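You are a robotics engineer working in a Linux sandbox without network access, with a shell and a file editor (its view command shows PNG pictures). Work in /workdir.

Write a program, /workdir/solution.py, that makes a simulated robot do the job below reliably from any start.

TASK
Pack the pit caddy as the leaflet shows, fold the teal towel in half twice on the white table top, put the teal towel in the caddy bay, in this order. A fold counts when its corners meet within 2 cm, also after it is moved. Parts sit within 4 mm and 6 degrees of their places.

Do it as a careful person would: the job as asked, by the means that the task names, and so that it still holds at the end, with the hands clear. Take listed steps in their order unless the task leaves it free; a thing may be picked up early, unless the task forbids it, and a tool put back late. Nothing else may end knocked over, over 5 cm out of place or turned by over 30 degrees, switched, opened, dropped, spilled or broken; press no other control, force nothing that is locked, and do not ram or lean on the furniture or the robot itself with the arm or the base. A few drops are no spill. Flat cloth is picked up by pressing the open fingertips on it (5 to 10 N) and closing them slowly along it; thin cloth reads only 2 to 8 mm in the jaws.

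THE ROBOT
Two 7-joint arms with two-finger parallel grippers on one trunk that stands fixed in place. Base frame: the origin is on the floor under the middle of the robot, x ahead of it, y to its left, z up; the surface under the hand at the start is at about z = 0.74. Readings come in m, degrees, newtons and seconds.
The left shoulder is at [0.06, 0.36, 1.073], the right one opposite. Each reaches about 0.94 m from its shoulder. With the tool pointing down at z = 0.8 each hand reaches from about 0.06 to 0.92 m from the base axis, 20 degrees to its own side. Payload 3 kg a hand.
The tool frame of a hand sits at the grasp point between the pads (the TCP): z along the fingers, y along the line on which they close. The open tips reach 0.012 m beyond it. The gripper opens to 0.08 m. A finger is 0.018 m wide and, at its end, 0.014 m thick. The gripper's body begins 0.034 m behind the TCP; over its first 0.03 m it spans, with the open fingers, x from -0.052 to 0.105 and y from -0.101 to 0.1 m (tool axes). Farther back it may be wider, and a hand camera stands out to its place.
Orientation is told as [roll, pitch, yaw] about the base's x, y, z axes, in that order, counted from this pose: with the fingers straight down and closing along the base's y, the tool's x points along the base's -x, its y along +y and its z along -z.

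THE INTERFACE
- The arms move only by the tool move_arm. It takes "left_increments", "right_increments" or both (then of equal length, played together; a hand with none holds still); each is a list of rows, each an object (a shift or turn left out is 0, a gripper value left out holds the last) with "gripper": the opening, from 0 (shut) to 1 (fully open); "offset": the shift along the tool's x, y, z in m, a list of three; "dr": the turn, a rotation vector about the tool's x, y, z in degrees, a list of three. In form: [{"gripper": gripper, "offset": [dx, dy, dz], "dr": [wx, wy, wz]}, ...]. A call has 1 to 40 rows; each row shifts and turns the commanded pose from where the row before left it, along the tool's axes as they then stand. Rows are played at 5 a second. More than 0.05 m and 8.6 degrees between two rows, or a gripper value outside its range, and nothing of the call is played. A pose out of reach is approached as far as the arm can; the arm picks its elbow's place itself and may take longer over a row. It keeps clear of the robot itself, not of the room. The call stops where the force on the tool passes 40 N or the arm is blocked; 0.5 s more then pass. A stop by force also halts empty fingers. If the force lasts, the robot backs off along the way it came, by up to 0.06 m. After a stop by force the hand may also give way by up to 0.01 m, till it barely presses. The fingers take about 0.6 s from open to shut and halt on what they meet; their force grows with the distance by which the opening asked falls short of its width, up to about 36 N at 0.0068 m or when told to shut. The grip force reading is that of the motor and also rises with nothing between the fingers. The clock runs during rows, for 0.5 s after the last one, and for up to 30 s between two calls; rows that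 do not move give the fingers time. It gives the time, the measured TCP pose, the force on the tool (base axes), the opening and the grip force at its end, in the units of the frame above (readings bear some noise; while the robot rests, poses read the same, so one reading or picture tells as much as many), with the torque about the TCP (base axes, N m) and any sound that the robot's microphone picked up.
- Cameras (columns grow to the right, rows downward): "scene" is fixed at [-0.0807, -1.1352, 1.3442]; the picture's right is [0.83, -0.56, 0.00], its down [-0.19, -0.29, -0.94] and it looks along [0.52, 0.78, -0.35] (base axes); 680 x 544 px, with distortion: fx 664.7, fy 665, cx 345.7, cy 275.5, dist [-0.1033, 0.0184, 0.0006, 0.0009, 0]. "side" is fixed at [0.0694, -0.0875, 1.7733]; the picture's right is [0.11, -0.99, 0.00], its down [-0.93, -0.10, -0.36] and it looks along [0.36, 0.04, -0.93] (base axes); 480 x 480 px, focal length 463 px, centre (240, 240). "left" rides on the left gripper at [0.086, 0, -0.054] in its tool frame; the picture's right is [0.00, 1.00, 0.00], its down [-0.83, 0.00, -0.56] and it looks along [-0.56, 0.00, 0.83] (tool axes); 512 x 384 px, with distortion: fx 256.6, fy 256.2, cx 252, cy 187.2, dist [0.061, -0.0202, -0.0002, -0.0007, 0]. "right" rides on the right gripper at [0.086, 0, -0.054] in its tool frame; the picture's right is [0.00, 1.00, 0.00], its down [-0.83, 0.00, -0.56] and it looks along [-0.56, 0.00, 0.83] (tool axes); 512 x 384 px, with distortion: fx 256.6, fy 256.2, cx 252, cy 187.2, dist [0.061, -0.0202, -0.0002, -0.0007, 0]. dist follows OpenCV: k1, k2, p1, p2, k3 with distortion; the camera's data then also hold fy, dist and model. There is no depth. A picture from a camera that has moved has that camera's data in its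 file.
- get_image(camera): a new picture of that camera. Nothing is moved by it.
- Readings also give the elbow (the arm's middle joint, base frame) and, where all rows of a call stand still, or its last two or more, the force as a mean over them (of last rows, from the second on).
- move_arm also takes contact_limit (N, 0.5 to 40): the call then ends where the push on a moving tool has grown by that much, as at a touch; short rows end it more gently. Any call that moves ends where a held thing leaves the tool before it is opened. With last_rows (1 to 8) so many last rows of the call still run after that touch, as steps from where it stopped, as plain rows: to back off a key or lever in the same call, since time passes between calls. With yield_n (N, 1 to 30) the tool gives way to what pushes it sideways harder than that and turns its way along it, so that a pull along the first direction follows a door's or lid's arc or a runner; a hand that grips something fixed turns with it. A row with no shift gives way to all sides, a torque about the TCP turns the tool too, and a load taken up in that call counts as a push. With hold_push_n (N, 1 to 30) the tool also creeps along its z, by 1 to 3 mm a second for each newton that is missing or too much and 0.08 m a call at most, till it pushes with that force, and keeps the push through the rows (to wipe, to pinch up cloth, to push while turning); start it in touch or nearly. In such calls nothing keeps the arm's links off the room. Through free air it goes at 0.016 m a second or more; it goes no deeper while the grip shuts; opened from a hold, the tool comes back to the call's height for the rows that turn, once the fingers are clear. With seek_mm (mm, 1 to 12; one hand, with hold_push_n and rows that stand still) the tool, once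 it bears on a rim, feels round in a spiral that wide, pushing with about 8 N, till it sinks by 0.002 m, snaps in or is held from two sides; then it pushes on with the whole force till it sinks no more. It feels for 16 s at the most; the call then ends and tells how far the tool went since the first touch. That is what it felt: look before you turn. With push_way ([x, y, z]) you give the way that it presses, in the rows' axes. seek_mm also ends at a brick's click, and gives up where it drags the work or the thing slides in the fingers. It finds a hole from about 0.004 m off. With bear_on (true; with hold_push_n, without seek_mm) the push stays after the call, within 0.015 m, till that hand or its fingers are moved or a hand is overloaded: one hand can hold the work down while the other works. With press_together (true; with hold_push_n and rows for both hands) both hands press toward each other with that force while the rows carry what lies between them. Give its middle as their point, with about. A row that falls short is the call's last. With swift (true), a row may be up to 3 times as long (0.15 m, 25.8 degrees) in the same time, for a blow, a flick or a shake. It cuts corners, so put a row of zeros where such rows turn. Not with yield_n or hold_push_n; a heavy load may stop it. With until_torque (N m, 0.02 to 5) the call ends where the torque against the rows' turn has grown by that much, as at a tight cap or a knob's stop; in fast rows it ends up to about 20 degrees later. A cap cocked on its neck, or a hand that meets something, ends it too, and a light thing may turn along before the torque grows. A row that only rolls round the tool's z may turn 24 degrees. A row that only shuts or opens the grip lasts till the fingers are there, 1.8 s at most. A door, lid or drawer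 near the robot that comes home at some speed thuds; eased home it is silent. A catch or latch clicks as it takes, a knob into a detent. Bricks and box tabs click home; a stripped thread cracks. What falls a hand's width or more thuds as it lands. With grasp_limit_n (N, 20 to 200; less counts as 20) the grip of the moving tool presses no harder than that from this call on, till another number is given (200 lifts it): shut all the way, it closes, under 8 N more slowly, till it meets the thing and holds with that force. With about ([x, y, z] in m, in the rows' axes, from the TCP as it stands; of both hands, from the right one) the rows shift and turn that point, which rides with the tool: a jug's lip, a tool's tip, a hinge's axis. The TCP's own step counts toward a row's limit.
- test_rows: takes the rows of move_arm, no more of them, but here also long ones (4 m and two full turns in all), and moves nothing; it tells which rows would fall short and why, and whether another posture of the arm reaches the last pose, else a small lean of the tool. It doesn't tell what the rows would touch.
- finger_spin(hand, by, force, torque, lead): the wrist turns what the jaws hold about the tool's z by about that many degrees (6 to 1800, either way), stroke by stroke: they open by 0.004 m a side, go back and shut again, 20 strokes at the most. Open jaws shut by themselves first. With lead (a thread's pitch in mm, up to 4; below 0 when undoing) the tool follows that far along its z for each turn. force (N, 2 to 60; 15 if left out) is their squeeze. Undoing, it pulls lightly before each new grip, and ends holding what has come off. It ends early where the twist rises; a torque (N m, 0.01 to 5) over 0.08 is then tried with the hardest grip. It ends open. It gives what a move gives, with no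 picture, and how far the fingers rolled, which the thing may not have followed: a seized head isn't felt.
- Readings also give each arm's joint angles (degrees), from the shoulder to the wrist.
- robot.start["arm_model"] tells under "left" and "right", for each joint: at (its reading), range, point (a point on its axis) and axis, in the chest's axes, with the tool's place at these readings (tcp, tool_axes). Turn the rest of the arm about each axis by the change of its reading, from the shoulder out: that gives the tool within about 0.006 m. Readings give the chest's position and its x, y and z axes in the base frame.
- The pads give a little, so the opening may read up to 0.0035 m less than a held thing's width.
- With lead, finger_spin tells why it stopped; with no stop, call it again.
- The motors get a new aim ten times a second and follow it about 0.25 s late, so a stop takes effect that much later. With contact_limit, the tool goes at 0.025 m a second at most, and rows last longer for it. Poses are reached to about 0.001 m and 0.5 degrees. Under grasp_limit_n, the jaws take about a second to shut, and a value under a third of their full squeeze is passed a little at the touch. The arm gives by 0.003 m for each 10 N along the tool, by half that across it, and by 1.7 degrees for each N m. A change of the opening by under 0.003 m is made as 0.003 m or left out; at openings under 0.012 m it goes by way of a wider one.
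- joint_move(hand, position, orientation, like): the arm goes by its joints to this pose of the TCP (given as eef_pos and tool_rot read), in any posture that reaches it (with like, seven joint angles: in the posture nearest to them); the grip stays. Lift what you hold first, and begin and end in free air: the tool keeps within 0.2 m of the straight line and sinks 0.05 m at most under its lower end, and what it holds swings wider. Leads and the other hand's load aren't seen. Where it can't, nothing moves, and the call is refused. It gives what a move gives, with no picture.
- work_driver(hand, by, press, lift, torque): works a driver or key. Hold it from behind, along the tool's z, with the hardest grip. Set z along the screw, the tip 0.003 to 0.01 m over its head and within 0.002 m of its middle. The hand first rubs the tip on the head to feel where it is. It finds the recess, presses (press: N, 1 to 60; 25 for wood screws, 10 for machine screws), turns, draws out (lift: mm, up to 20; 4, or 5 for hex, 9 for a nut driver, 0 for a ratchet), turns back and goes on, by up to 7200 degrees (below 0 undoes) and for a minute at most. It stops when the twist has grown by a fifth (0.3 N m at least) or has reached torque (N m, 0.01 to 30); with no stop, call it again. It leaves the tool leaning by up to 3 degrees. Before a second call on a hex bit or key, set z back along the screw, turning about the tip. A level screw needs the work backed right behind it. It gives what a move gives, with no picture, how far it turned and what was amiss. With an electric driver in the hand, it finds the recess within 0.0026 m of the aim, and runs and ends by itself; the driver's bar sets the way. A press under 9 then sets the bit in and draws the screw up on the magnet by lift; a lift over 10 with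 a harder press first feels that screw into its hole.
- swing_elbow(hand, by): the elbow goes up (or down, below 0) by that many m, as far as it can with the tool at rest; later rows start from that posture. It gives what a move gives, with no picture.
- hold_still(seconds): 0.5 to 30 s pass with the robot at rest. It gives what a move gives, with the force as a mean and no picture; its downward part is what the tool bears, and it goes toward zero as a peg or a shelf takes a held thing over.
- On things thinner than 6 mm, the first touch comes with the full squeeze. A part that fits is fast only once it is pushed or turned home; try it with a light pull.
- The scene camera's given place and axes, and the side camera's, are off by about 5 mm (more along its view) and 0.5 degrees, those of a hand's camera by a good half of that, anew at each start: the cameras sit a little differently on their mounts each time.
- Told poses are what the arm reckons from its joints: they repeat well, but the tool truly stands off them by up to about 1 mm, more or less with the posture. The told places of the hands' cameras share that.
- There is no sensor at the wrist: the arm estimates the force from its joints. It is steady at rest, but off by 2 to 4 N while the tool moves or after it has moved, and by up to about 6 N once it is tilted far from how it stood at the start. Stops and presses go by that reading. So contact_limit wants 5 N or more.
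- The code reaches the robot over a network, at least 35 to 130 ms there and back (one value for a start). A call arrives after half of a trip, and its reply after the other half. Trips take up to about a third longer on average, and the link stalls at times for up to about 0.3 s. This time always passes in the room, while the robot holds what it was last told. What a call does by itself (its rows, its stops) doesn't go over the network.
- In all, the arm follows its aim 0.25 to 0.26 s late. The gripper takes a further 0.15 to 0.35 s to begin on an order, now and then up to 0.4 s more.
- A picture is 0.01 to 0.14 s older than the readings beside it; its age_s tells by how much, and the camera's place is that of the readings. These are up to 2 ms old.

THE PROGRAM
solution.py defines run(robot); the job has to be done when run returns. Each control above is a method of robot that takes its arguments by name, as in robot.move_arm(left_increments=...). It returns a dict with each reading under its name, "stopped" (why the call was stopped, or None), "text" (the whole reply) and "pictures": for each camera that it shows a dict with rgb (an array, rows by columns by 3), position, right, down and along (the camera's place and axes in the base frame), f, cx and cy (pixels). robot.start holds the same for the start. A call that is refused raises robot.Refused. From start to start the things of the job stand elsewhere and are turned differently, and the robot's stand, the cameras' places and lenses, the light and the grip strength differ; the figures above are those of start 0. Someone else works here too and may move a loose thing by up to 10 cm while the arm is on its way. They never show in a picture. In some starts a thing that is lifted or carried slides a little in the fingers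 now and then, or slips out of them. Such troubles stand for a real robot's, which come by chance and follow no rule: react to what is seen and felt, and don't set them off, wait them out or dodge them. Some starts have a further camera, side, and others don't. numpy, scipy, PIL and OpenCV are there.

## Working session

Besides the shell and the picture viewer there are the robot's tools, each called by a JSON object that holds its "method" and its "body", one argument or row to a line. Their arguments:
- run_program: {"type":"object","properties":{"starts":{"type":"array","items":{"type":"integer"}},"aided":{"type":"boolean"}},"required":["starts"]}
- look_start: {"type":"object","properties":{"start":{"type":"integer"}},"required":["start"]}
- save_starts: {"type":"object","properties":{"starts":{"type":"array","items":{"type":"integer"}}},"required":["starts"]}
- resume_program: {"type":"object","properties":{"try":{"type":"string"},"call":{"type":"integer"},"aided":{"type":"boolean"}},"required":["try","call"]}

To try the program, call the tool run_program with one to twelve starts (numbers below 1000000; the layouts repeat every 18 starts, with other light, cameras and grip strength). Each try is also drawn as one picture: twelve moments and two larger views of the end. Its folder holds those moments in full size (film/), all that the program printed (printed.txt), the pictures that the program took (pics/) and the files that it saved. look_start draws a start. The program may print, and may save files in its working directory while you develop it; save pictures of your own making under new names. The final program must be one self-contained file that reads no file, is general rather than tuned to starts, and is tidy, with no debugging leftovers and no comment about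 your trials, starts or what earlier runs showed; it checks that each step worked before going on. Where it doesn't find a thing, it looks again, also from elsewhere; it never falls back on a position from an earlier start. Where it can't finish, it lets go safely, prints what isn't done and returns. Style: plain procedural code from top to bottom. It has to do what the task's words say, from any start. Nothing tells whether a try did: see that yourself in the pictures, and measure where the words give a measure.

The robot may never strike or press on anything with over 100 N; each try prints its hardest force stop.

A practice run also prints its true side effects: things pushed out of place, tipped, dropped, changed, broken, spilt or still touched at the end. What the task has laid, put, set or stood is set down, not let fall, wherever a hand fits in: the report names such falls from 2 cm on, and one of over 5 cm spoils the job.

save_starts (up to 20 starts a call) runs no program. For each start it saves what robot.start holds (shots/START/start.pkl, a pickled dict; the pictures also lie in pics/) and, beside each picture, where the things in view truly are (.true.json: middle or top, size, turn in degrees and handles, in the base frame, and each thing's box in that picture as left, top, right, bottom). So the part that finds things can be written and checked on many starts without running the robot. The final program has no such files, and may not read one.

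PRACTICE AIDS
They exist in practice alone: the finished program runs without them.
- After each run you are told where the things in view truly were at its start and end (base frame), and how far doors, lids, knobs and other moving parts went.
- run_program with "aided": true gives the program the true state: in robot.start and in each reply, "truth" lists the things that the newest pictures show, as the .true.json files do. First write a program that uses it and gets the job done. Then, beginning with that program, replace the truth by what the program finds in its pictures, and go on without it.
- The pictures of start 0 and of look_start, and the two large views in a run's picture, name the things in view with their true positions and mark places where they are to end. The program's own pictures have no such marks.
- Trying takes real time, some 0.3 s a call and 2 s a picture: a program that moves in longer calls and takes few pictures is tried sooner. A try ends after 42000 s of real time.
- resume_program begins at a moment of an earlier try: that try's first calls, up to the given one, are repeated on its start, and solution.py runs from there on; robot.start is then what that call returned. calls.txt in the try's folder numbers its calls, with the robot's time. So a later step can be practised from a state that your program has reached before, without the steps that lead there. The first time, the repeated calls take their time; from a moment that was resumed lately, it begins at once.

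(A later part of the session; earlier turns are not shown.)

```bash
cd /workdir && cat src/d_world.py src/e_find.py
```

```text
# ---------------------------------------------------------------- the things and their shapes

BOTTLE_COLOURS = ("purple", "green", "yellow", "red")
CADDY_HALF = np.array([0.1478, 0.1277])
CADDY_CORNER, RIM_HEIGHT, FOOT_HEIGHT, FOOT_INSET = 0.012, 0.0355, 0.0015, 0.002
CADDY_WALL, CADDY_FLOOR, CADDY_DIVIDER = 0.037, 0.004, 0.042
POST, POST_TOP = np.array([0.094, 0.088]), 0.118
SOCKETS, SOCKET_TOP = (np.array([0.094, -0.016]), np.array([0.094, -0.058])), 0.036
RINGS = {"yellow": np.array([0.120, 0.028]), "red": np.array([0.068, 0.028]),
         "purple": np.array([0.120, -0.102]), "green": np.array([0.068, -0.102])}
RING_TOP, RING_RADII = 0.028, (0.0144, 0.0180)
BAY, BAY_HALF = np.array([-0.052, 0.0]), np.array([0.092, 0.124])
WHEEL_RADIUS, WHEEL_HEIGHT = 0.029, 0.025
DISH_RADIUS = 0.022
PACK_SIZE, PACK_ROUNDING = np.array([0.025, 0.047, 0.096]), 0.0004
LABEL = np.array([[-0.0202, 0.036], [0.0202, 0.036], [0.0202, 0.0865], [-0.0202, 0.0865]])
BAND, CAP = (0.030, 0.050), (0.058, 0.074)
HEIGHTS = {"wheel": WHEEL_HEIGHT, "pack": 0.096, "bottle": 0.088}
LEAFLET_HALF, LEAFLET_SLOPE = 0.21, np.array([0.150, 0.263])


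def placed(frame, points):
    """Points of a thing that stands on the table at frame (x, y, yaw), in the base frame."""
    return np.asarray(points, float) @ turn(frame[2]).T + [frame[0], frame[1], state["table"]]


def in_caddy(spot, height=0.0):
    return placed(state["caddy"], [spot[0], spot[1], height])


def caddy_spots(points):
    """Where these points lie over the caddy's floor."""
    return (np.asarray(points)[..., :2] - state["caddy"][:2]) @ turn(state["caddy"][2])[:2, :2]


def span(low, high, gap):
    return np.linspace(low, high, int(np.ceil((high - low) / gap)) + 1)


def drum(radius, bottom, top):
    return np.vstack([arc(radius, z, count=max(4, int(radius / 0.0009))) for z in span(bottom, top, 0.007)])


def block(low, high, gap=0.007):
    return lattice(*[span(a, b, gap) for a, b in zip(low, high)])


def part_cloud(part):
    if part["kind"] == "wheel":
        points = np.vstack([drum(WHEEL_RADIUS, 0, WHEEL_HEIGHT), arc(0.015, WHEEL_HEIGHT, count=10)])
    elif part["kind"] == "pack":
        points = block(PACK_SIZE * [-0.5, -0.5, 0], PACK_SIZE * [0.5, 0.5, 1], 0.0085)
    else:
        points = np.vstack([drum(0.014, 0, 0.054), drum(0.009, 0.058, 0.074), drum(0.003, 0.081, 0.088)])
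    return part["foot"] + points @ part["axes"].T


def caddy_cloud():
    u, v = CADDY_HALF
    pieces = [block([x - 0.002, -v, 0.016], [x + 0.002, v, CADDY_WALL]) for x in (0.002 - u, CADDY_DIVIDER, u - 0.002)]
    pieces += [block([-u, y - 0.002, 0.016], [u, y + 0.002, CADDY_WALL]) for y in (0.002 - v, v - 0.002)]
    pieces += [drum(0.018, 0.02, RING_TOP) + np.r_[spot, 0] for spot in RINGS.values()]
    pieces += [block([-0.027, -0.016, SOCKET_TOP], [0.027, 0.016, SOCKET_TOP]) + np.r_[spot, 0] for spot in SOCKETS]
    pieces.append(drum(0.002, 0.01, POST_TOP) + np.r_[POST, 0])
    return placed(state["caddy"], np.vstack(pieces))


def leaflet_cloud():
    sheet = lattice(span(0, 1, 0.03), span(-LEAFLET_HALF, LEAFLET_HALF, 0.012))
    face = np.c_[sheet[:, 0] * LEAFLET_SLOPE[0], sheet[:, 1], sheet[:, 0] * LEAFLET_SLOPE[1]]
    stand = block([0.02, -LEAFLET_HALF, 0], [0.19, LEAFLET_HALF, 0.26], 0.02)
    stand = stand[stand[:, 2] * LEAFLET_SLOPE[0] < stand[:, 0] * LEAFLET_SLOPE[1]]
    return placed(state["leaflet"], np.vstack([face, stand]))


def make_seats():
    """The places in the caddy, in the leaflet's order."""
    seats = [("wheel", "dark", POST, CADDY_FLOOR + level * WHEEL_HEIGHT, POST_TOP) for level in range(4)]
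    seats += [("pack", "blue", spot, CADDY_FLOOR, SOCKET_TOP) for spot in SOCKETS]
    seats += [("bottle", colour, RINGS[colour], CADDY_FLOOR, RING_TOP) for colour in BOTTLE_COLOURS]
    return [dict(zip(("kind", "colour", "spot", "rest", "rim"), seat), filled=False) for seat in seats]


def seated(seat, frame=None):
    """The part as it sits in this seat, with the caddy at frame or where it was last seen."""
    frame = state["caddy"] if frame is None else frame
    return {"kind": seat["kind"], "colour": seat["colour"], "foot": placed(frame, [*seat["spot"], seat["rest"]]),
            "axes": turn(frame[2] + 90)}


def packed_clouds(frame=None):
    return [part_cloud(seated(seat, frame)) for seat in state["seats"] if seat["filled"]]


def obstacles(without=()):
    """Points on everything that stands on the table, except the given parts."""
    loose = [part_cloud(part) for part in state["parts"] if not any(part is other for other in without)]
    return np.vstack([caddy_cloud(), leaflet_cloud(), *state["heaps"].values(), *packed_clouds(), *loose])


# ---------------------------------------------------------------- finding the rigid things

def likeness(views, groups, feet, axes, in_view=0.03, unseen=0.0):
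    """How well each pose (feet, axes) of a thing agrees with the views, from 0 to 1.

    A group is (points, their normals, layer name, whether that layer should be high).
    Where less than the share in_view of a group shows, the rest counts as unseen.
    """
    product = np.ones(len(feet))
    for points, normals, name, wanted in groups:
        total, weight = np.zeros(len(feet)), np.zeros(len(feet))
        where = feet[:, None] + points @ axes.transpose(0, 2, 1)
        facing = normals @ axes.transpose(0, 2, 1)
        for view in views:
            value = sample(layer(view, name), project(view, where))
            share = np.maximum(np.sum(facing * unit(view["at"] - where), axis=-1) - 0.15, 0) * np.isfinite(value)
            total += np.sum(share * np.nan_to_num(value if wanted else 1 - value), axis=1)
            weight += share.sum(axis=1)
        missing = np.maximum(in_view * len(points) - weight, 0)
        product *= (total + unseen * missing) / (weight + missing)
    return product


def flat(points):
    return np.asarray(points, float), np.tile(UP, (len(points), 1))


def round_side(radius, heights, count=12):
    points = np.vstack([arc(radius, z, count=count) for z in heights])
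    return points, unit(points * [1, 1, 0])


def joined(*patches):
    return np.vstack([patch[0] for patch in patches]), np.vstack([patch[1] for patch in patches])


def box_face(axis, sign, points):
    points = np.insert(np.asarray(points, float), axis, sign * PACK_SIZE[axis] / 2, axis=1)
    return points + UP * PACK_SIZE[2] / 2, np.tile(sign * np.eye(3)[axis], (len(points), 1))


def part_looks(kind, colour):
    """Patches on a part's surface and what they look like."""
    if kind == "wheel":
        tyre, dish = arc(0.0255, WHEEL_HEIGHT, count=16), arc(0.016, WHEEL_HEIGHT - 0.002, count=12)
        under = [(points * [1, 1, -1] + UP * WHEEL_HEIGHT, -flat(points)[1]) for points in (tyre, dish)]
        return [(*joined(flat(tyre), under[0], round_side(WHEEL_RADIUS, [0.007, 0.018])), "dark", True),
                (*joined(flat(dish), under[1]), "white", True)]
    if kind == "pack":
        faces = [box_face(1, sign, lattice([-0.009, 0.009], [-0.043, -0.02, 0.02, 0.043])) for sign in (-1, 1)]
        faces += [box_face(2, sign, lattice([-0.009, 0.009], [-0.02, -0.007, 0.007, 0.02])) for sign in (-1, 1)]
        faces += [box_face(0, sign, lattice([-0.02, 0.0, 0.02], [-0.043, -0.02, 0.043])) for sign in (-1, 1)]
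        labels = [box_face(0, sign, lattice([-0.015, 0.0, 0.015], [-0.007, 0.019, 0.035])) for sign in (-1, 1)]
        corners = lattice([-0.021, 0.021], [-0.032, 0.032], [0.096])
        return [(*joined(*faces), colour, True), (*joined(*labels, flat(corners)), colour, False)]
    cap = joined(round_side(0.008, [0.063, 0.071], 8), flat(arc(0.005, 0.074, count=8)))
    shoulder = arc(0.0125, 0.0545, count=12)
    plain = joined(round_side(0.014, [0.008, 0.022]), (shoulder, unit(shoulder * [1, 1, 0] + 0.015 * UP)))
    return [(*joined(cap, round_side(0.0135, [0.035, 0.045])), colour, True), (*cap, colour, True),
            (*plain, "white", True)]


def part_edges(kind, colour, foot, axes, view):
    """The edges by which a part is fitted in a view."""
    eye = (view["at"] - foot) @ axes
    toward = heading(eye)
    edges = []

    def add(points, shift, name="pale", least=0.12):
        edges.append((project(view, foot + points @ axes.T), project(view, foot + (points + shift) @ axes.T),
                      name, least))

    def outward(points):
        return unit(points * [1, 1, 0]) * 0.001

    if kind == "wheel":
        face = WHEEL_HEIGHT if eye[2] > WHEEL_HEIGHT / 2 else 0.0
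        dish = arc(DISH_RADIUS, face, count=72)
        add(dish, -outward(dish), least=0.25)
    elif kind == "pack":
        sign = np.sign(eye[0])
        label = np.c_[np.full(4, sign * PACK_SIZE[0] / 2), LABEL]
        for a, b in zip(label, np.roll(label, 1, axis=0)):
            add(segment(a, b, 12)[1:-1], (label.mean(axis=0) - (a + b) / 2) * 0.05, least=0.2)
        shows = np.sign(eye - UP * PACK_SIZE[2] / 2) * (np.abs(eye - UP * PACK_SIZE[2] / 2) > PACK_SIZE / 2)
        for along in range(3):
            i, j = (along + 1) % 3, (along + 2) % 3
            for a, b in lattice([-1, 1], [-1, 1]):
                corner = a * np.eye(3)[i] + b * np.eye(3)[j]
                line = (corner * (PACK_SIZE / 2 - PACK_ROUNDING) + UP * PACK_SIZE[2] / 2
                        + segment(-0.4, 0.4, 10)[:, None] * PACK_SIZE[along] * np.eye(3)[along])
                add(line, -corner * 0.001, colour, 0.35 if (shows[i] == a) != (shows[j] == b) else np.inf)
    else:
        wide = np.degrees(np.arccos(min(0.014 / np.hypot(*eye[:2]), 0.9))) * 0.8
        add(arc(0.014, BAND[1], toward - wide, toward + wide, 14), UP * 0.001)
        add(arc(0.014, BAND[0], toward - wide, toward + wide, 14), -UP * 0.001)
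        add(arc(0.0086, CAP[0], toward - 65, toward + 65, 10), -UP * 0.001)
        for sign in (-1, 1):
            side = np.r_[direction(toward + sign * wide / 0.8), 0]
            add(segment(BAND[0] + 0.002, BAND[1] - 0.002, 8)[:, None] * UP + 0.014 * side, -0.001 * side, colour, 0.3)
            add(segment(CAP[0] + 0.003, CAP[1] - 0.002, 6)[:, None] * UP + 0.0086 * side, -0.001 * side, colour, 0.3)
    return edges


def refit(views, part, leeway=(0.004, 0.004, 0, 0, 0, 5), frame=np.eye(3), reaches=(6, 4, 3, 2)):
    """The part fitted to the views' edges, and the share of them that it meets.

    Leeway is given as three shifts along and three turns about the axes of the frame.
    """
    pivot = part["foot"] + part["axes"] @ UP * HEIGHTS[part["kind"]] * 0.7

    def posed(change):
        twist = Rotation.from_rotvec(frame @ change[3:], degrees=True).as_matrix()
        return pivot + frame @ change[:3] + twist @ (part["foot"] - pivot), twist @ part["axes"]

    def outline(change, view):
        return part_edges(part["kind"], part["colour"], *posed(change), view)

    change, share = fit_outline(views, outline, np.zeros(6), leeway, reaches)
    foot, axes = posed(change)
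    return {**part, "foot": foot, "axes": axes}, share


def part_likeness(views, part, above=-1.0, **options):
    """The likeness of a part at its pose, going by what lies more than above over its foot."""
    looks = [(points[points[:, 2] > above], normals[points[:, 2] > above], name, wanted)
             for points, normals, name, wanted in part_looks(part["kind"], part["colour"])]
    return float(likeness(views, looks, part["foot"][None], part["axes"][None], **options)[0])


def middle_of(part):
    return part["foot"] + part["axes"] @ UP * HEIGHTS[part["kind"]] / 2


def stands(part):
    return part["axes"][2, 2] > 0.7


def resting_poses(kind, upright):
    """The ways in which a part can rest on a level: its axes and the height of its middle."""
    if upright:
        ways = [(np.eye(3), HEIGHTS[kind] / 2, 180 if kind == "pack" else 1)]
    elif kind == "pack":
        ways = [(turn(0, 90), PACK_SIZE[0] / 2, 360), (turn(0, 0, 90), PACK_SIZE[1] / 2, 360)]
    else:
        ways = [(turn(0, 90), WHEEL_RADIUS if kind == "wheel" else 0.014, 180 if kind == "wheel" else 360)]
    return [(turn(yaw) @ axes, height) for axes, height, turns in ways for yaw in range(0, turns, 12)]


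def resting_at(part, cell, axes, height):
    """The part with these axes and its middle at that height over the cell."""
    return {**part, "foot": cell + UP * height - axes @ UP * HEIGHTS[part["kind"]] / 2, "axes": axes}


def search_parts(views, kind, colour, count, cells, upright):
    """The likeliest poses of a kind of part on these cells, each with a score."""
    near = np.zeros(len(cells), bool)
    for view in views:
        gap = cv2.distanceTransform(np.uint8(~(layer(view, colour) > 0.6)), cv2.DIST_L2, 3)
        where = cells + UP * (HEIGHTS[kind] * 0.8 if upright else 0.02)
        slack = 0.026 if kind == "wheel" else 0.003 if upright else 0.015
        near |= sample(gap, project(view, where)) < slack * view["focal"][0] / np.linalg.norm(where - view["at"], axis=1)
    cells = cells[near]
    if not len(cells):
        return []
    blank, looks, ways = {"kind": kind, "colour": colour}, part_looks(kind, colour), resting_poses(kind, upright)
    scores = np.array([likeness(views, looks, resting_at(blank, cells, *way)["foot"], way[0][None]) for way in ways])
    found = []
    for _ in range(count + 2):
        way, cell = np.unravel_index(scores.argmax(), scores.shape)
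        if scores[way, cell] < 0.15:
            break
        part, share = refit(views, resting_at(blank, cells[cell], *ways[way]))
        found.append({**part, "score": part_likeness(views, part) * (0.3 + 0.7 * share)})
        scores[:, np.linalg.norm(cells - cells[cell], axis=1) < (0.045 if kind == "wheel" else 0.026)] = 0
    return found


def find_parts(views, kind, colour, count, cells):
    """Up to count parts of a kind, standing or fallen over on these cells (points on a level), best first."""
    found = []
    for upright in (True, False):
        candidates, found = found + search_parts(views, kind, colour, count, cells, upright), []
        for part in sorted(candidates, key=lambda part: -part["score"]):
            apart = 0.026 if all(map(stands, found + [part])) else 0.045
            if part["score"] > 0.3 and all(np.linalg.norm(middle_of(part) - middle_of(other)) > apart for other in found):
                found.append(part)
        if sum(part["score"] > 0.65 for part in found) >= count:
            break
    return found[:count]


def caddy_edges(frame, view):
    edges = []

    def add(points, shift, name, least):
        edges.append((project(view, placed(frame, points)), project(view, placed(frame, points + shift)), name, least))

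    for spot in RINGS.values():
        for radius, way in ((RING_RADII[1], -1), (RING_RADII[0], 1)):
            circle = arc(radius, RING_TOP, count=24)
            add(circle + np.r_[spot, 0], way * unit(circle * [1, 1, 0]) / 1000, "strong", 0.035)
    eye = (view["at"] - placed(frame, np.zeros(3))) @ turn(frame[2])
    corners = [arc(1.0, 0, first, first + 90, 6) for first in range(0, 360, 90)]
    middles = [np.r_[np.sign(corner[2, :2]) * (CADDY_HALF - CADDY_CORNER), 0] for corner in corners]
    line = np.vstack([np.vstack([segment(middles[k - 1], middles[k], 30)[1:-1], np.tile(middles[k], (6, 1))])
                      for k in range(4)])
    out = np.vstack([np.vstack([np.tile(corner[0], (28, 1)), corner]) for corner in corners])
    rim, foot = line + out * CADDY_CORNER + UP * RIM_HEIGHT, line + out * (CADDY_CORNER - FOOT_INSET) + UP * FOOT_HEIGHT
    outside = np.sum((eye - rim) * out, axis=1) / eye[2]
    add(rim, -out / 1000, "ruddy", np.where(outside < 0.06, 0.06, np.inf))
    add(foot, -out / 1000, "ruddy", np.where(outside < 0.06, np.inf, 0.04))
    return edges


def refit_caddy(views, frame, reaches=(6, 4, 3, 2)):
    views = [covered(view, packed_clouds(frame)) for view in views]
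    return fit_outline(views, caddy_edges, frame, [0.004, 0.004, 2.0], reaches)


def find_caddy(views):
    """The caddy's place and yaw, or None."""
    cells = block([0.1, -0.9, state["table"] + 0.02], [1.0, 0.9, state["table"] + 0.02], 0.005)
    rows = len(np.unique(cells[:, 0]))
    red = np.nan_to_num(np.array([sample(layer(view, "red"), project(view, cells)) for view in views])).max(axis=0)
    mass = ndimage.uniform_filter(red.reshape(rows, -1), 50).ravel()
    middle = cells[mass.argmax()]
    inner = lattice(span(-0.138, 0.138, 0.046), span(-0.118, 0.118, 0.04), [0.03])
    inner = inner[(np.abs(inner[:, :2]) > CADDY_HALF - 0.02).any(axis=1)]
    looks = [(*flat(inner), "white", False), (*flat(inner * [1.17, 1.2, 1]), "red", False)]
    frames = lattice(span(-0.06, 0.06, 0.006), span(-0.06, 0.06, 0.006), np.arange(-90, 90, 3.0))
    frames[:, :2] += middle[:2]
    feet = np.c_[frames[:, :2], np.full(len(frames), state["table"])]
    scores = likeness(views, looks, feet, Rotation.from_euler("z", frames[:, 2:], degrees=True).as_matrix())
    alike = np.abs(frames[:, 2] - frames[scores.argmax(), 2]) < 20
    best = np.median(frames[alike & (scores >= 0.97 * scores.max())], axis=0)
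    fits = [refit_caddy(views, best + [0, 0, flip], (8, 6, 4, 3, 2)) for flip in (0, 180)]
    frame, share = max(fits, key=lambda fit: fit[1])
    return np.r_[frame[:2], wrap(frame[2])] if share > 0.5 else None


def find_leaflet(views):
    """The middle of the leaflet's foot and its yaw, from its six red pictures; or None."""
    def on_sheet(spots):
        spots = np.array(spots, float)
        return (np.c_[0.5 * spots[:, 1], spots[:, 0], 0.866 * spots[:, 1]], np.tile([-0.866, 0, 0.5], (len(spots), 1)))

    pictures = [lattice([left - wide, left, left + wide], [up - 0.01, up + 0.01]) for left, up, wide in
                ((0.145, 0.043, 0.022), (0.008, 0.05, 0.035), (-0.135, 0.035, 0.036), (-0.135, 0.07, 0.036),
                 (0.145, 0.178, 0.03), (0.0, 0.17, 0.016), (-0.13, 0.173, 0.026))]
    blank = np.vstack([lattice([0.195, 0.08, -0.075, -0.193], [0.03, 0.06, 0.165]),
                       lattice([0.145, 0.0, -0.135], [0.004, 0.139])])
    looks = [(*on_sheet(np.vstack(pictures)), "red", True), (*on_sheet(blank), "red", False)]
    frames = lattice(span(0.1, 0.55, 0.012), span(-0.45, 0.45, 0.015), [-24, -12, 0, 12, 24]) + state["caddy"] * [1, 1, 0]
    for reach in ((0.015, 0.02, 10), (0.005, 0.005, 2), None):
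        feet = np.c_[frames[:, :2], np.full(len(frames), state["table"])]
        scores = likeness(views, looks, feet, Rotation.from_euler("z", frames[:, 2:], degrees=True).as_matrix(), 0.4)
        frame = frames[scores.argmax()]
        if reach:
            frames = frame + lattice(*[np.linspace(-r, r, 9) for r in reach])
    return frame if scores.max() > 0.4 else None


def heap_cloud(views, colour, cells, tallest):
    """Points in a heap of cloth: above the cells, wherever all views show its colour."""
    def shown(points):
        seen = np.array([sample(layer(view, colour), project(view, points)) for view in views])
        return np.isfinite(seen).any(axis=0) & ~(seen < 0.4).any(axis=0)

    cells = cells[shown(cells)]
    points = np.vstack([cells + UP * height for height in span(0.005, tallest, 0.012)])
    return points[shown(points)]
```

```bash
cd /workdir && cat src/f_survey.py src/g_pack.py
```

```text
# ---------------------------------------------------------------- looking round

OTHER = {"left": "right", "right": "left"}
SAFE_HEIGHT = 0.30
ROOM = np.array([0.46, 0.30])  # The hands stay this near to the caddy ahead and to the left, where walls stand.


def rest_pose(hand):
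    """Where a hand waits, out of the other one's way."""
    y = max(0.42, state["caddy"][1] + 0.05) if hand == "left" else -0.52
    return np.array([0.44, y, state["table"] + 0.34, 0, 20, 0])


def hop(robot, goals, **options):
    """Moves hands to their poses, straight up first where they are low."""
    ways = {}
    for hand, goal in goals.items():
        here = state["aim"][hand]
        ways[hand] = [np.r_[here[:2], max(here[2], min(goal[2], state["table"] + SAFE_HEIGHT)), here[3:]], goal]
    return move(robot, ways, **options)


def park(robot):
    """Takes both hands to where they wait, one at a time if the arms are in each other's way."""
    if hop(robot, {hand: rest_pose(hand) for hand in HANDS}, opening=0.08):
        for hand in HANDS * 2:
            go(robot, hand, state["aim"][hand] + [0, 0.08 * SIDE[hand], 0, 0, 0, 0], rest_pose(hand), step=0.02)


def first_looks(robot):
    """Calibrates the hands' cameras and finds the caddy and the leaflet."""
    views = []
    for left_y, right_y in ((0.33, -0.20), (0.55, -0.05), (0.10, -0.45)):
        hop(robot, {hand: [0.52, y, state["table"] + 0.38, 0, 25, 0] for hand, y in zip(HANDS, (left_y, right_y))},
            opening=0.08)
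        for hand in HANDS:
            if hand not in state["mount"]:
                view = make_view(robot.get_image(camera=hand)["pictures"][hand])
                mount, share = find_mount(view, state["pose"][hand])
                if share > 0.6:
                    state["mount"][hand] = mount
            views.append(look(robot, hand))
        state["caddy"] = find_caddy(views[-2:])
        if state["caddy"] is not None and len(state["mount"]) == 2:
            break
    if state["caddy"] is None:
        raise Unfinished("the caddy was not found")
    x, y = state["caddy"][:2]
    state["walls"] = np.array([x, y]) + ROOM
    views = []
    for aside in (-0.05, 0.08, -0.2):
        hop(robot, {"left": [x + 0.08, y + aside, state["table"] + 0.33, 0, -25, 0], "right": rest_pose("right")})
        views.append(look(robot, "left"))
        state["leaflet"] = find_leaflet(views)
        if state["leaflet"] is not None:
            return
    raise Unfinished("the leaflet was not found")


def follow_caddy(view, search=True):
    """Measures the caddy anew in this view; False if it can't be made out."""
    frame, share = refit_caddy([view], state["caddy"])
    if share < 0.55:
        frame = find_caddy([view]) if search else None
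    if frame is not None:
        state["caddy"] = frame
    return frame is not None


def viewpoints():
    """Hands and poses from which to look over the table, the most telling first."""
    x, y = state["caddy"][:2]
    spots = [("left", 0.09, -0.22, 0, 30, 0), ("right", 0.06, -0.56, 15, 20, 0), ("left", 0.19, -0.12, 0, 22, 0),
             ("left", 0.10, -0.34, 0, 22, -25), ("left", 0.10, 0.08, 0, 25, 0), ("right", 0.16, -0.42, 0, 20, 25)]
    return [(hand, np.array([x + ahead, y + aside, state["table"] + 0.33, *angles]))
            for hand, ahead, aside, *angles in spots]


def look_from(robot, hand, pose):
    hop(robot, {hand: pose, OTHER[hand]: rest_pose(OTHER[hand])}, opening=0.08)
    return look(robot, hand)


def table_cells(gap):
    """Points on the table round the caddy and on the floor of its bay."""
    x, y = state["caddy"][:2]
    cells = block([x - 0.24, y - 0.64, state["table"]], [x + 0.48, y + 0.34, state["table"]], gap)
    spots = caddy_spots(cells)
    in_bay = (np.abs(spots - BAY) < BAY_HALF - 0.01).all(axis=1)
    cells[in_bay, 2] += CADDY_FLOOR
    ahead, aside = ((cells[:, :2] - state["leaflet"][:2]) @ turn(state["leaflet"][2])[:2, :2]).T
    on_leaflet = (ahead > -0.005) & (np.abs(aside) < LEAFLET_HALF)
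    return cells[(in_bay | (np.abs(spots) > CADDY_HALF + 0.01).any(axis=1)) & ~on_leaflet]


def survey(robot):
    """Finds the caddy, the parts that are still loose and the heaps of cloth."""
    wanted = Counter((seat["kind"], seat["colour"]) for seat in state["seats"] if not seat["filled"])
    views, found = [], {}
    for hand, pose in viewpoints():
        view = look_from(robot, hand, pose)
        if not views:
            follow_caddy(view)
        views.append(covered(view, packed_clouds()))
        cells = table_cells(0.004)
        for key, count in wanted.items():
            for some in (views, views[-1:]):
                if len(found.get(key, ())) < count:
                    found[key] = max(found.get(key, []), find_parts(some, *key, count, cells), key=len)
        if all(len(found[key]) == count for key, count in wanted.items()):
            break
    state["parts"] = [part for parts in found.values() for part in parts]
    state["heaps"]["towel"] = heap_cloud(views, "teal", table_cells(0.012), 0.075)
    state["views"] = views


# ---------------------------------------------------------------- packing the caddy

# Where a part is held, counted from its foot: standing, and when it has fallen over.
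GRIP_HEIGHTS = {"wheel": (0.021, 0.0125), "pack": (0.082, 0.072), "bottle": (0.0705, 0.044)}
# The hand's pitch for packing. A wheel is held aslant, so that the post passes beside the hand.
PACKING_PITCHES = {"wheel": (38,), "pack": (0, 20), "bottle": (0, 20)}
SHIFTING_PITCHES, RIGHTING_PITCHES = (0, -20, 20), (42, 55, -20, -33)
GRIP_FORCE, GRIP_ROOM, RELEASE_ROOM = 25, 0.018, 0.006


def grip_at(pose, part):
    """The part as seen from the tool frame at this pose, with its width between the fingers."""
    axes = tool_axes(pose).T @ part["axes"]
    width = {"wheel": 2 * WHEEL_RADIUS, "pack": PACK_SIZE[np.abs(axes[1]).argmax()],
             "bottle": 0.0176 if stands(part) else 0.028}[part["kind"]]
    return {"width": width, **part, "foot": (part["foot"] - pose[:3]) @ tool_axes(pose), "axes": axes}


def span_of(grip):
    """How wide the part is between the open fingers, which is more than its width if it lies askew."""
    points = part_cloud(grip)
    between = (np.abs(points[:, 0]) < 0.012) & (np.abs(points[:, 2]) < 0.011)
    return max(grip["width"], 2 * np.abs(points[between, 1]).max(initial=0) - 0.001)


def in_hand(hand, grip):
    pose = state["pose"][hand]
    return {**grip, "foot": pose[:3] + tool_axes(pose) @ grip["foot"], "axes": tool_axes(pose) @ grip["axes"]}


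def holding_pose(hand, grip, goal):
    """The pose at which the held part is at the goal."""
    axes = goal["axes"] @ grip["axes"].T
    pose = pose_from(goal["foot"] - axes @ grip["foot"], axes)
    pose[5] = wrist_yaw(hand, pose, pose[5])[0]
    return pose


def rating(hand, pose, opening, room, cloud):
    """How good a pose is for the hand, if it comes down on it with room to spare; None if it won't do."""
    load = effort({hand: np.array([pose, raised(pose, 0.12)])})
    if load >= 1:
        return None
    gap = room * 0.7
    for by in (0, 0.02, 0.05):
        gap = min(gap, clearance(raised(pose, by), opening + room, cloud) + by / 50)
        if gap < room / 5:
            return None
    return gap - 0.006 * load - 2e-5 * abs(pose[5]) - 1e-4 * abs(pose[4])


def near_to(part, cloud):
    return cloud[np.linalg.norm(cloud - part["foot"], axis=1) < 0.33]


def grasps_for(hand, part, pitches, cloud):
    """Poses in which a hand can take the part, the best first."""
    axis = part["axes"][:, 2]
    place = part["foot"] + axis * GRIP_HEIGHTS[part["kind"]][not stands(part)]
    place[2] = max(place[2], state["table"] + 0.018)
    first = heading(part["axes"][:, 0] if stands(part) else axis)
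    any_yaw = pitches == SHIFTING_PITCHES or (stands(part) and part["kind"] != "pack")
    cloud, rated = near_to(part, cloud), []
    for yaw, pitch in lattice(first + np.arange(0, 360, 10 if any_yaw else 180), pitches):
        pose = np.r_[place, 0, pitch, wrist_yaw(hand, place, yaw)[0]]
        grip = grip_at(pose, part)
        opening = span_of(grip)
        value = rating(hand, pose, opening, GRIP_ROOM, cloud) if opening + GRIP_ROOM < 0.08 else None
        if value is not None:
            rated.append((value - opening + grip["width"], pose))
    return [pose for _, pose in sorted(rated, key=lambda pair: -pair[0])]


def puts_for(hand, grip, goals, cloud):
    """The goals to which the hand can bring the held part, each with the hand's pose there, the best first."""
    rated = []
    for goal in goals:
        pose = holding_pose(hand, grip, goal)
        if abs(pose[3]) < 5 and abs(pose[4]) < 72:
            value = rating(hand, pose, grip["width"], RELEASE_ROOM, near_to(goal, cloud))
            if value is not None:
                rated.append((value - goal["cost"], goal, pose))
    return [(goal, pose) for _, goal, pose in sorted(rated, key=lambda entry: -entry[0])]


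def carry_height(start, end, cloud):
    """A height at which the hand and its part pass over everything between two poses."""
    lowest = POST_TOP + 0.015 + max(start[2], end[2] if abs(start[4] - end[4]) > 5 else 0) - state["table"]
    for height in np.arange(lowest, SAFE_HEIGHT, 0.03):
        if all(clearance(at_height(pose, height), 0.08, cloud) > 0.015 for pose in segment(start, end, 12)):
            return height
    return SAFE_HEIGHT


def plan_transfer(robot, hand, part, goals, pitches):
    """How a hand can bring the part to one of the goals: its grasp, that goal and the height between; or None."""
    cloud = obstacles([part])
    grasps, tests = grasps_for(hand, part, pitches, cloud), 0
    while grasps and goals and tests < 16:
        grasp = grasps[0]
        grasps = [other for other in grasps if np.abs(other - grasp).max() > 12]
        tests += 1
        if not in_reach(robot, {hand: [at_height(grasp, 0.2), grasp]}):
            continue
        for goal, put in puts_for(hand, grip_at(grasp, part), goals, cloud)[:7:2]:
            height = carry_height(grasp, put, cloud)
            above = at_height(grasp, height)
            tests += 1
            if in_reach(robot, {hand: [above, grasp, above, at_height(put, height), put]}):
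                return grasp, goal, height
    return None


def nothing_moved(view):
    """Whether the loose parts that show in this view are still where they were found."""
    for part in state["parts"]:
        distance = np.linalg.norm(middle_of(part) - view["at"])
        nearer = [part_cloud(other) for other in state["parts"]
                  if np.linalg.norm(middle_of(other) - view["at"]) < distance - 1e-6]
        if distance < 0.35 and part_likeness([covered(view, nearer + packed_clouds())], part,
                                             in_view=0.12, unseen=1.0) < 0.25:
            return False
    return True


def holds(hand, grip):
    return abs(state["width"][hand] + 0.001 - grip["width"]) < 0.004


def let_go(robot, hand, height):
    """Opens the fingers a little and draws the hand straight up to this height."""
    set_jaws(robot, hand, state["width"][hand] + RELEASE_ROOM + 0.001)
    go(robot, hand, raised(state["aim"][hand], 0.025), step=0.01)
    go(robot, hand, at_height(state["aim"][hand], height))


def pick_up(robot, hand, part, grasp, height):
    """Takes the part and lifts it; returns how it sits in the hand, or None."""
    grip = grip_at(grasp, part)
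    if hop(robot, {hand: at_height(grasp, max(height, 0.2))}, opening=span_of(grip) + GRIP_ROOM):
        return None
    for over in (0.04, 0.0):
        view = look(robot, hand)
        part, share = refit([view], part)
        if share < 0.4 or part_likeness([view], part) < 0.35 or (over and not nothing_moved(view)):
            return None
        grasp = holding_pose(hand, grip, part)
        trust_readings(hand)
        if go(robot, hand, raised(grasp, over), **({"step": 0.02} if over else {"contact_limit": 8})):
            return None
    width = set_jaws(robot, hand, 0, grasp_limit_n=GRIP_FORCE) + 0.001
    if not grip["width"] - 0.004 < width < span_of(grip) + 0.004:
        let_go(robot, hand, height)
        return None
    grip = grip_at(state["pose"][hand], {**part, "width": width})
    grip["foot"][1] = 0.0
    seen, share = refit([look(robot, hand)], in_hand(hand, grip), (0.002, 0.0002, 0, 0, 0, 0), turn(grasp[5]))
    if share > 0.5:
        grip = grip_at(state["pose"][hand], seen)
    if go(robot, hand, raised(grasp, 0.03), step=0.015) is None:
        go(robot, hand, at_height(grasp, height))
    return grip


def check_grip(view, hand, grip):
    """How the part sits in the hand now that it may have slid; None if it is gone."""
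    if not holds(hand, grip):
        return None
    frame = turn(state["pose"][hand][5])
    seen, share = refit([view], in_hand(hand, grip), (0.0003, 0, 0.004, 0, 0, 0), frame, (12, 6, 3, 2))
    turned, better = refit([view], seen, (0.004, 0, 0.004, 0, 8, 0), frame, (16, 10, 6, 3, 2))
    if better > max(share + 0.15, 0.5):
        seen, share = turned, better
    return grip_at(state["pose"][hand], seen) if share > 0.4 else grip


def carry(robot, hand, grip, goal, height):
    """Brings the held part over the goal; False if it is lost or the arm doesn't get there."""
    for _ in range(3):
        if not holds(hand, grip):
            return False
        if go(robot, hand, at_height(state["aim"][hand], height),
              at_height(holding_pose(hand, grip, goal), height)) is None:
            return True
    return False


def set_down(robot, hand, grip, goal, height):
    """Carries the held part to a free place on the table, or as far as the arm gets, and leaves it there."""
    arrived = carry(robot, hand, grip, goal, height)
    grip = check_grip(look(robot, hand), hand, grip)
    if grip is not None:
        put = holding_pose(hand, grip, goal)
        if arrived:
            go(robot, hand, raised(put, 0.02), step=0.02)
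        go(robot, hand, at_height(state["aim"][hand], put[2] - state["table"] - 0.004), contact_limit=6)
        let_go(robot, hand, height)


def seat_goal(seat, spin, lift):
    """The part in its seat, turned about its axis and released a little over its rest."""
    part = seated(seat)
    return {**part, "foot": part["foot"] + UP * lift, "axes": turn(spin) @ part["axes"],
            "spin": spin, "lift": lift, "cost": 0.3 * lift}


def insert(robot, grip, seat, goal, height):
    """Lowers the left hand's part into its seat. Returns whether it went in, and the grip if it is still held."""
    clear = seat["rim"] - seat["rest"] - goal["lift"]
    for nudge in ((0, 0), (0, 0), (1, 0), (-1, 0), (0, 1), (0, -1)):
        if not carry(robot, "left", grip, goal, height):
            break
        for close in (False, True):
            view = look(robot, "left")
            grip = check_grip(view, "left", grip)
            if grip is None:
                return False, None
            if not follow_caddy(covered(view, [part_cloud(in_hand("left", grip))]), search=not close) and not close:
                return False, grip
            goal = seat_goal(seat, goal["spin"], goal["lift"])
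            put = holding_pose("left", grip, goal) + np.r_[0.0015 * np.array(nudge), 0, 0, 0, 0]
            trust_readings("left")
            if np.linalg.norm(put[:2] - state["aim"]["left"][:2]) > 0.004:
                go(robot, "left", np.r_[put[:2], state["aim"]["left"][2], put[3:]])
            go(robot, "left", raised(put, clear + (0.004 if close else 0.012)), step=0.02)
        for push in (6, 10):
            go(robot, "left", raised(put, 0 if goal["lift"] else -0.002), contact_limit=push)
            if state["pose"]["left"][2] < put[2] + 0.003 and holds("left", grip):
                return True, grip
    return False, grip if holds("left", grip) else None


def free_places(part, count=6):
    """Points on the bare table, near the caddy and far from other things, where there is room for the part."""
    cells = table_cells(0.03)
    cells = cells[cells[:, 2] == state["table"]]
    round_about = cells[:, None] + np.vstack([arc(0.07, 0, count=8), np.zeros(3)])
    white = np.nan_to_num([sample(layer(view, "white"), project(view, round_about)) for view in state["views"]])
    cells = cells[white.max(axis=0).min(axis=1) > 0.5]
    room = cKDTree(obstacles([part])[:, :2]).query(cells[:, :2])[0]
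    merit = np.minimum(room, 0.13) - 0.15 * np.linalg.norm(cells - in_caddy([0.03, -0.25]), axis=1)
    merit[room < (0.045 if stands(part) else 0.065)] = -np.inf
    places = []
    while len(places) < count and np.isfinite(merit).any():
        places.append(cells[merit.argmax()])
        merit[np.linalg.norm(cells - places[-1], axis=1) < 0.05] = -np.inf
    return places


def transfer(robot, part, goals, pitches):
    """Has one of the hands bring the part to one of the goals on the table; False if neither can."""
    for hand in HANDS:
        if goals and grasps_for(hand, part, pitches, obstacles([part])):
            hop(robot, {OTHER[hand]: rest_pose(OTHER[hand])})
            plan = plan_transfer(robot, hand, part, goals, pitches)
            if plan:
                grip = pick_up(robot, hand, part, plan[0], plan[2])
                if grip is not None:
                    set_down(robot, hand, grip, *plan[1:])
                return True
    return False


def shift(robot, part, least):
    """Stands the part where it can be taken for packing, or lays it where it can be stood up.

    A standing part goes at least so far. A wheel is laid flat by setting it on its rim, nearly level.
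    """
    kind, cloud, places = part["kind"], obstacles([part]), free_places(part)

    def goals_for(axes, height):
        return [{**resting_at(part, place, turn(yaw) @ axes, height), "cost": 0.0005 * rank}
                for rank, place in enumerate(places) for yaw in range(0, 360, 30)]

    standing = goals_for(np.eye(3), HEIGHTS[kind] / 2)
    if kind == "pack":
        standing = [goal for goal in standing if grasps_for("left", goal, PACKING_PITCHES[kind], cloud)]
    else:
        standing = [goal for first in range(0, len(standing), 12) for goal in standing[first:first + 12]
                    * bool(grasps_for("left", standing[first], PACKING_PITCHES[kind], cloud))]
    if stands(part):
        return transfer(robot, part, [goal for goal in standing if length(goal["foot"] - part["foot"]) >= least],
                        SHIFTING_PITCHES)
    if kind == "wheel":
        standing = goals_for(turn(0, 25), 0.024) + goals_for(turn(0, 155), 0.024)
    if transfer(robot, part, standing, RIGHTING_PITCHES):
        return True
    level = CADDY_FLOOR * (np.abs(caddy_spots(middle_of(part))) < CADDY_HALF).all()
    lying = [goal for goal in goals_for(part["axes"], middle_of(part)[2] - state["table"] - level)
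             if any(puts_for("left", grip_at(grasp, goal), standing[:24], cloud)
                    for grasp in grasps_for("left", goal, RIGHTING_PITCHES, cloud))]
    return transfer(robot, part, lying, SHIFTING_PITCHES)


def make_room(robot, parts):
    """Shifts one of these parts, which can't be packed from where they are, or else a part next to one."""
    def distance(other):
        return min(length(other["foot"] - part["foot"]) for part in parts)

    for part in sorted(state["parts"], key=distance):
        least = 0.06 if distance(part) else 0.02 * (part["kind"] != "pack")
        if distance(part) < 0.17 and shift(robot, part, least):
            return


def fill_seat(robot, seat):
    """One attempt at bringing a fitting part into the seat."""
    survey(robot)
    hop(robot, {"right": rest_pose("right")})
    kind = seat["kind"]
    fitting = [part for part in state["parts"] if (part["kind"], part["colour"]) == (kind, seat["colour"])]
    goals = [seat_goal(seat, spin, lift) for spin in range(0, 360, 180 if kind == "pack" else 10)
             for lift in ((0.0, 0.004, 0.008, 0.012, 0.015) if kind == "wheel" else (0.0,))]
    for part in sorted(filter(stands, fitting), key=lambda part: np.linalg.norm(part["foot"][:2] - state["caddy"][:2])):
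        plan = plan_transfer(robot, "left", part, goals, PACKING_PITCHES[kind])
        if plan:
            break
    else:
        if fitting:
            make_room(robot, fitting)
        return
    grasp, goal, height = plan
    grip = pick_up(robot, "left", part, grasp, height)
    if grip is None:
        return
    went_in, grip = insert(robot, grip, seat, goal, height)
    if went_in:
        let_go(robot, "left", 0.18)
        view = look(robot, "left")
        follow_caddy(covered(view, [part_cloud(seated(seat))]), search=False)
        seen, _ = refit([view], seated(seat), (0.002, 0.002, 0.002, 0, 0, 2))
        seat["filled"] = part_likeness([view], seen, above=0.01 if kind == "wheel" else 0.05) > 0.4
    elif grip is not None:
        set_down(robot, "left", grip, part, height)


def pack_caddy(robot):
    for seat in state["seats"]:
        for _ in range(10):
            fill_seat(robot, seat)
            if seat["filled"]:
                break
        else:
            raise Unfinished(f"a {seat['colour']} {seat['kind']} could not be packed")
    state["parts"] = []
```

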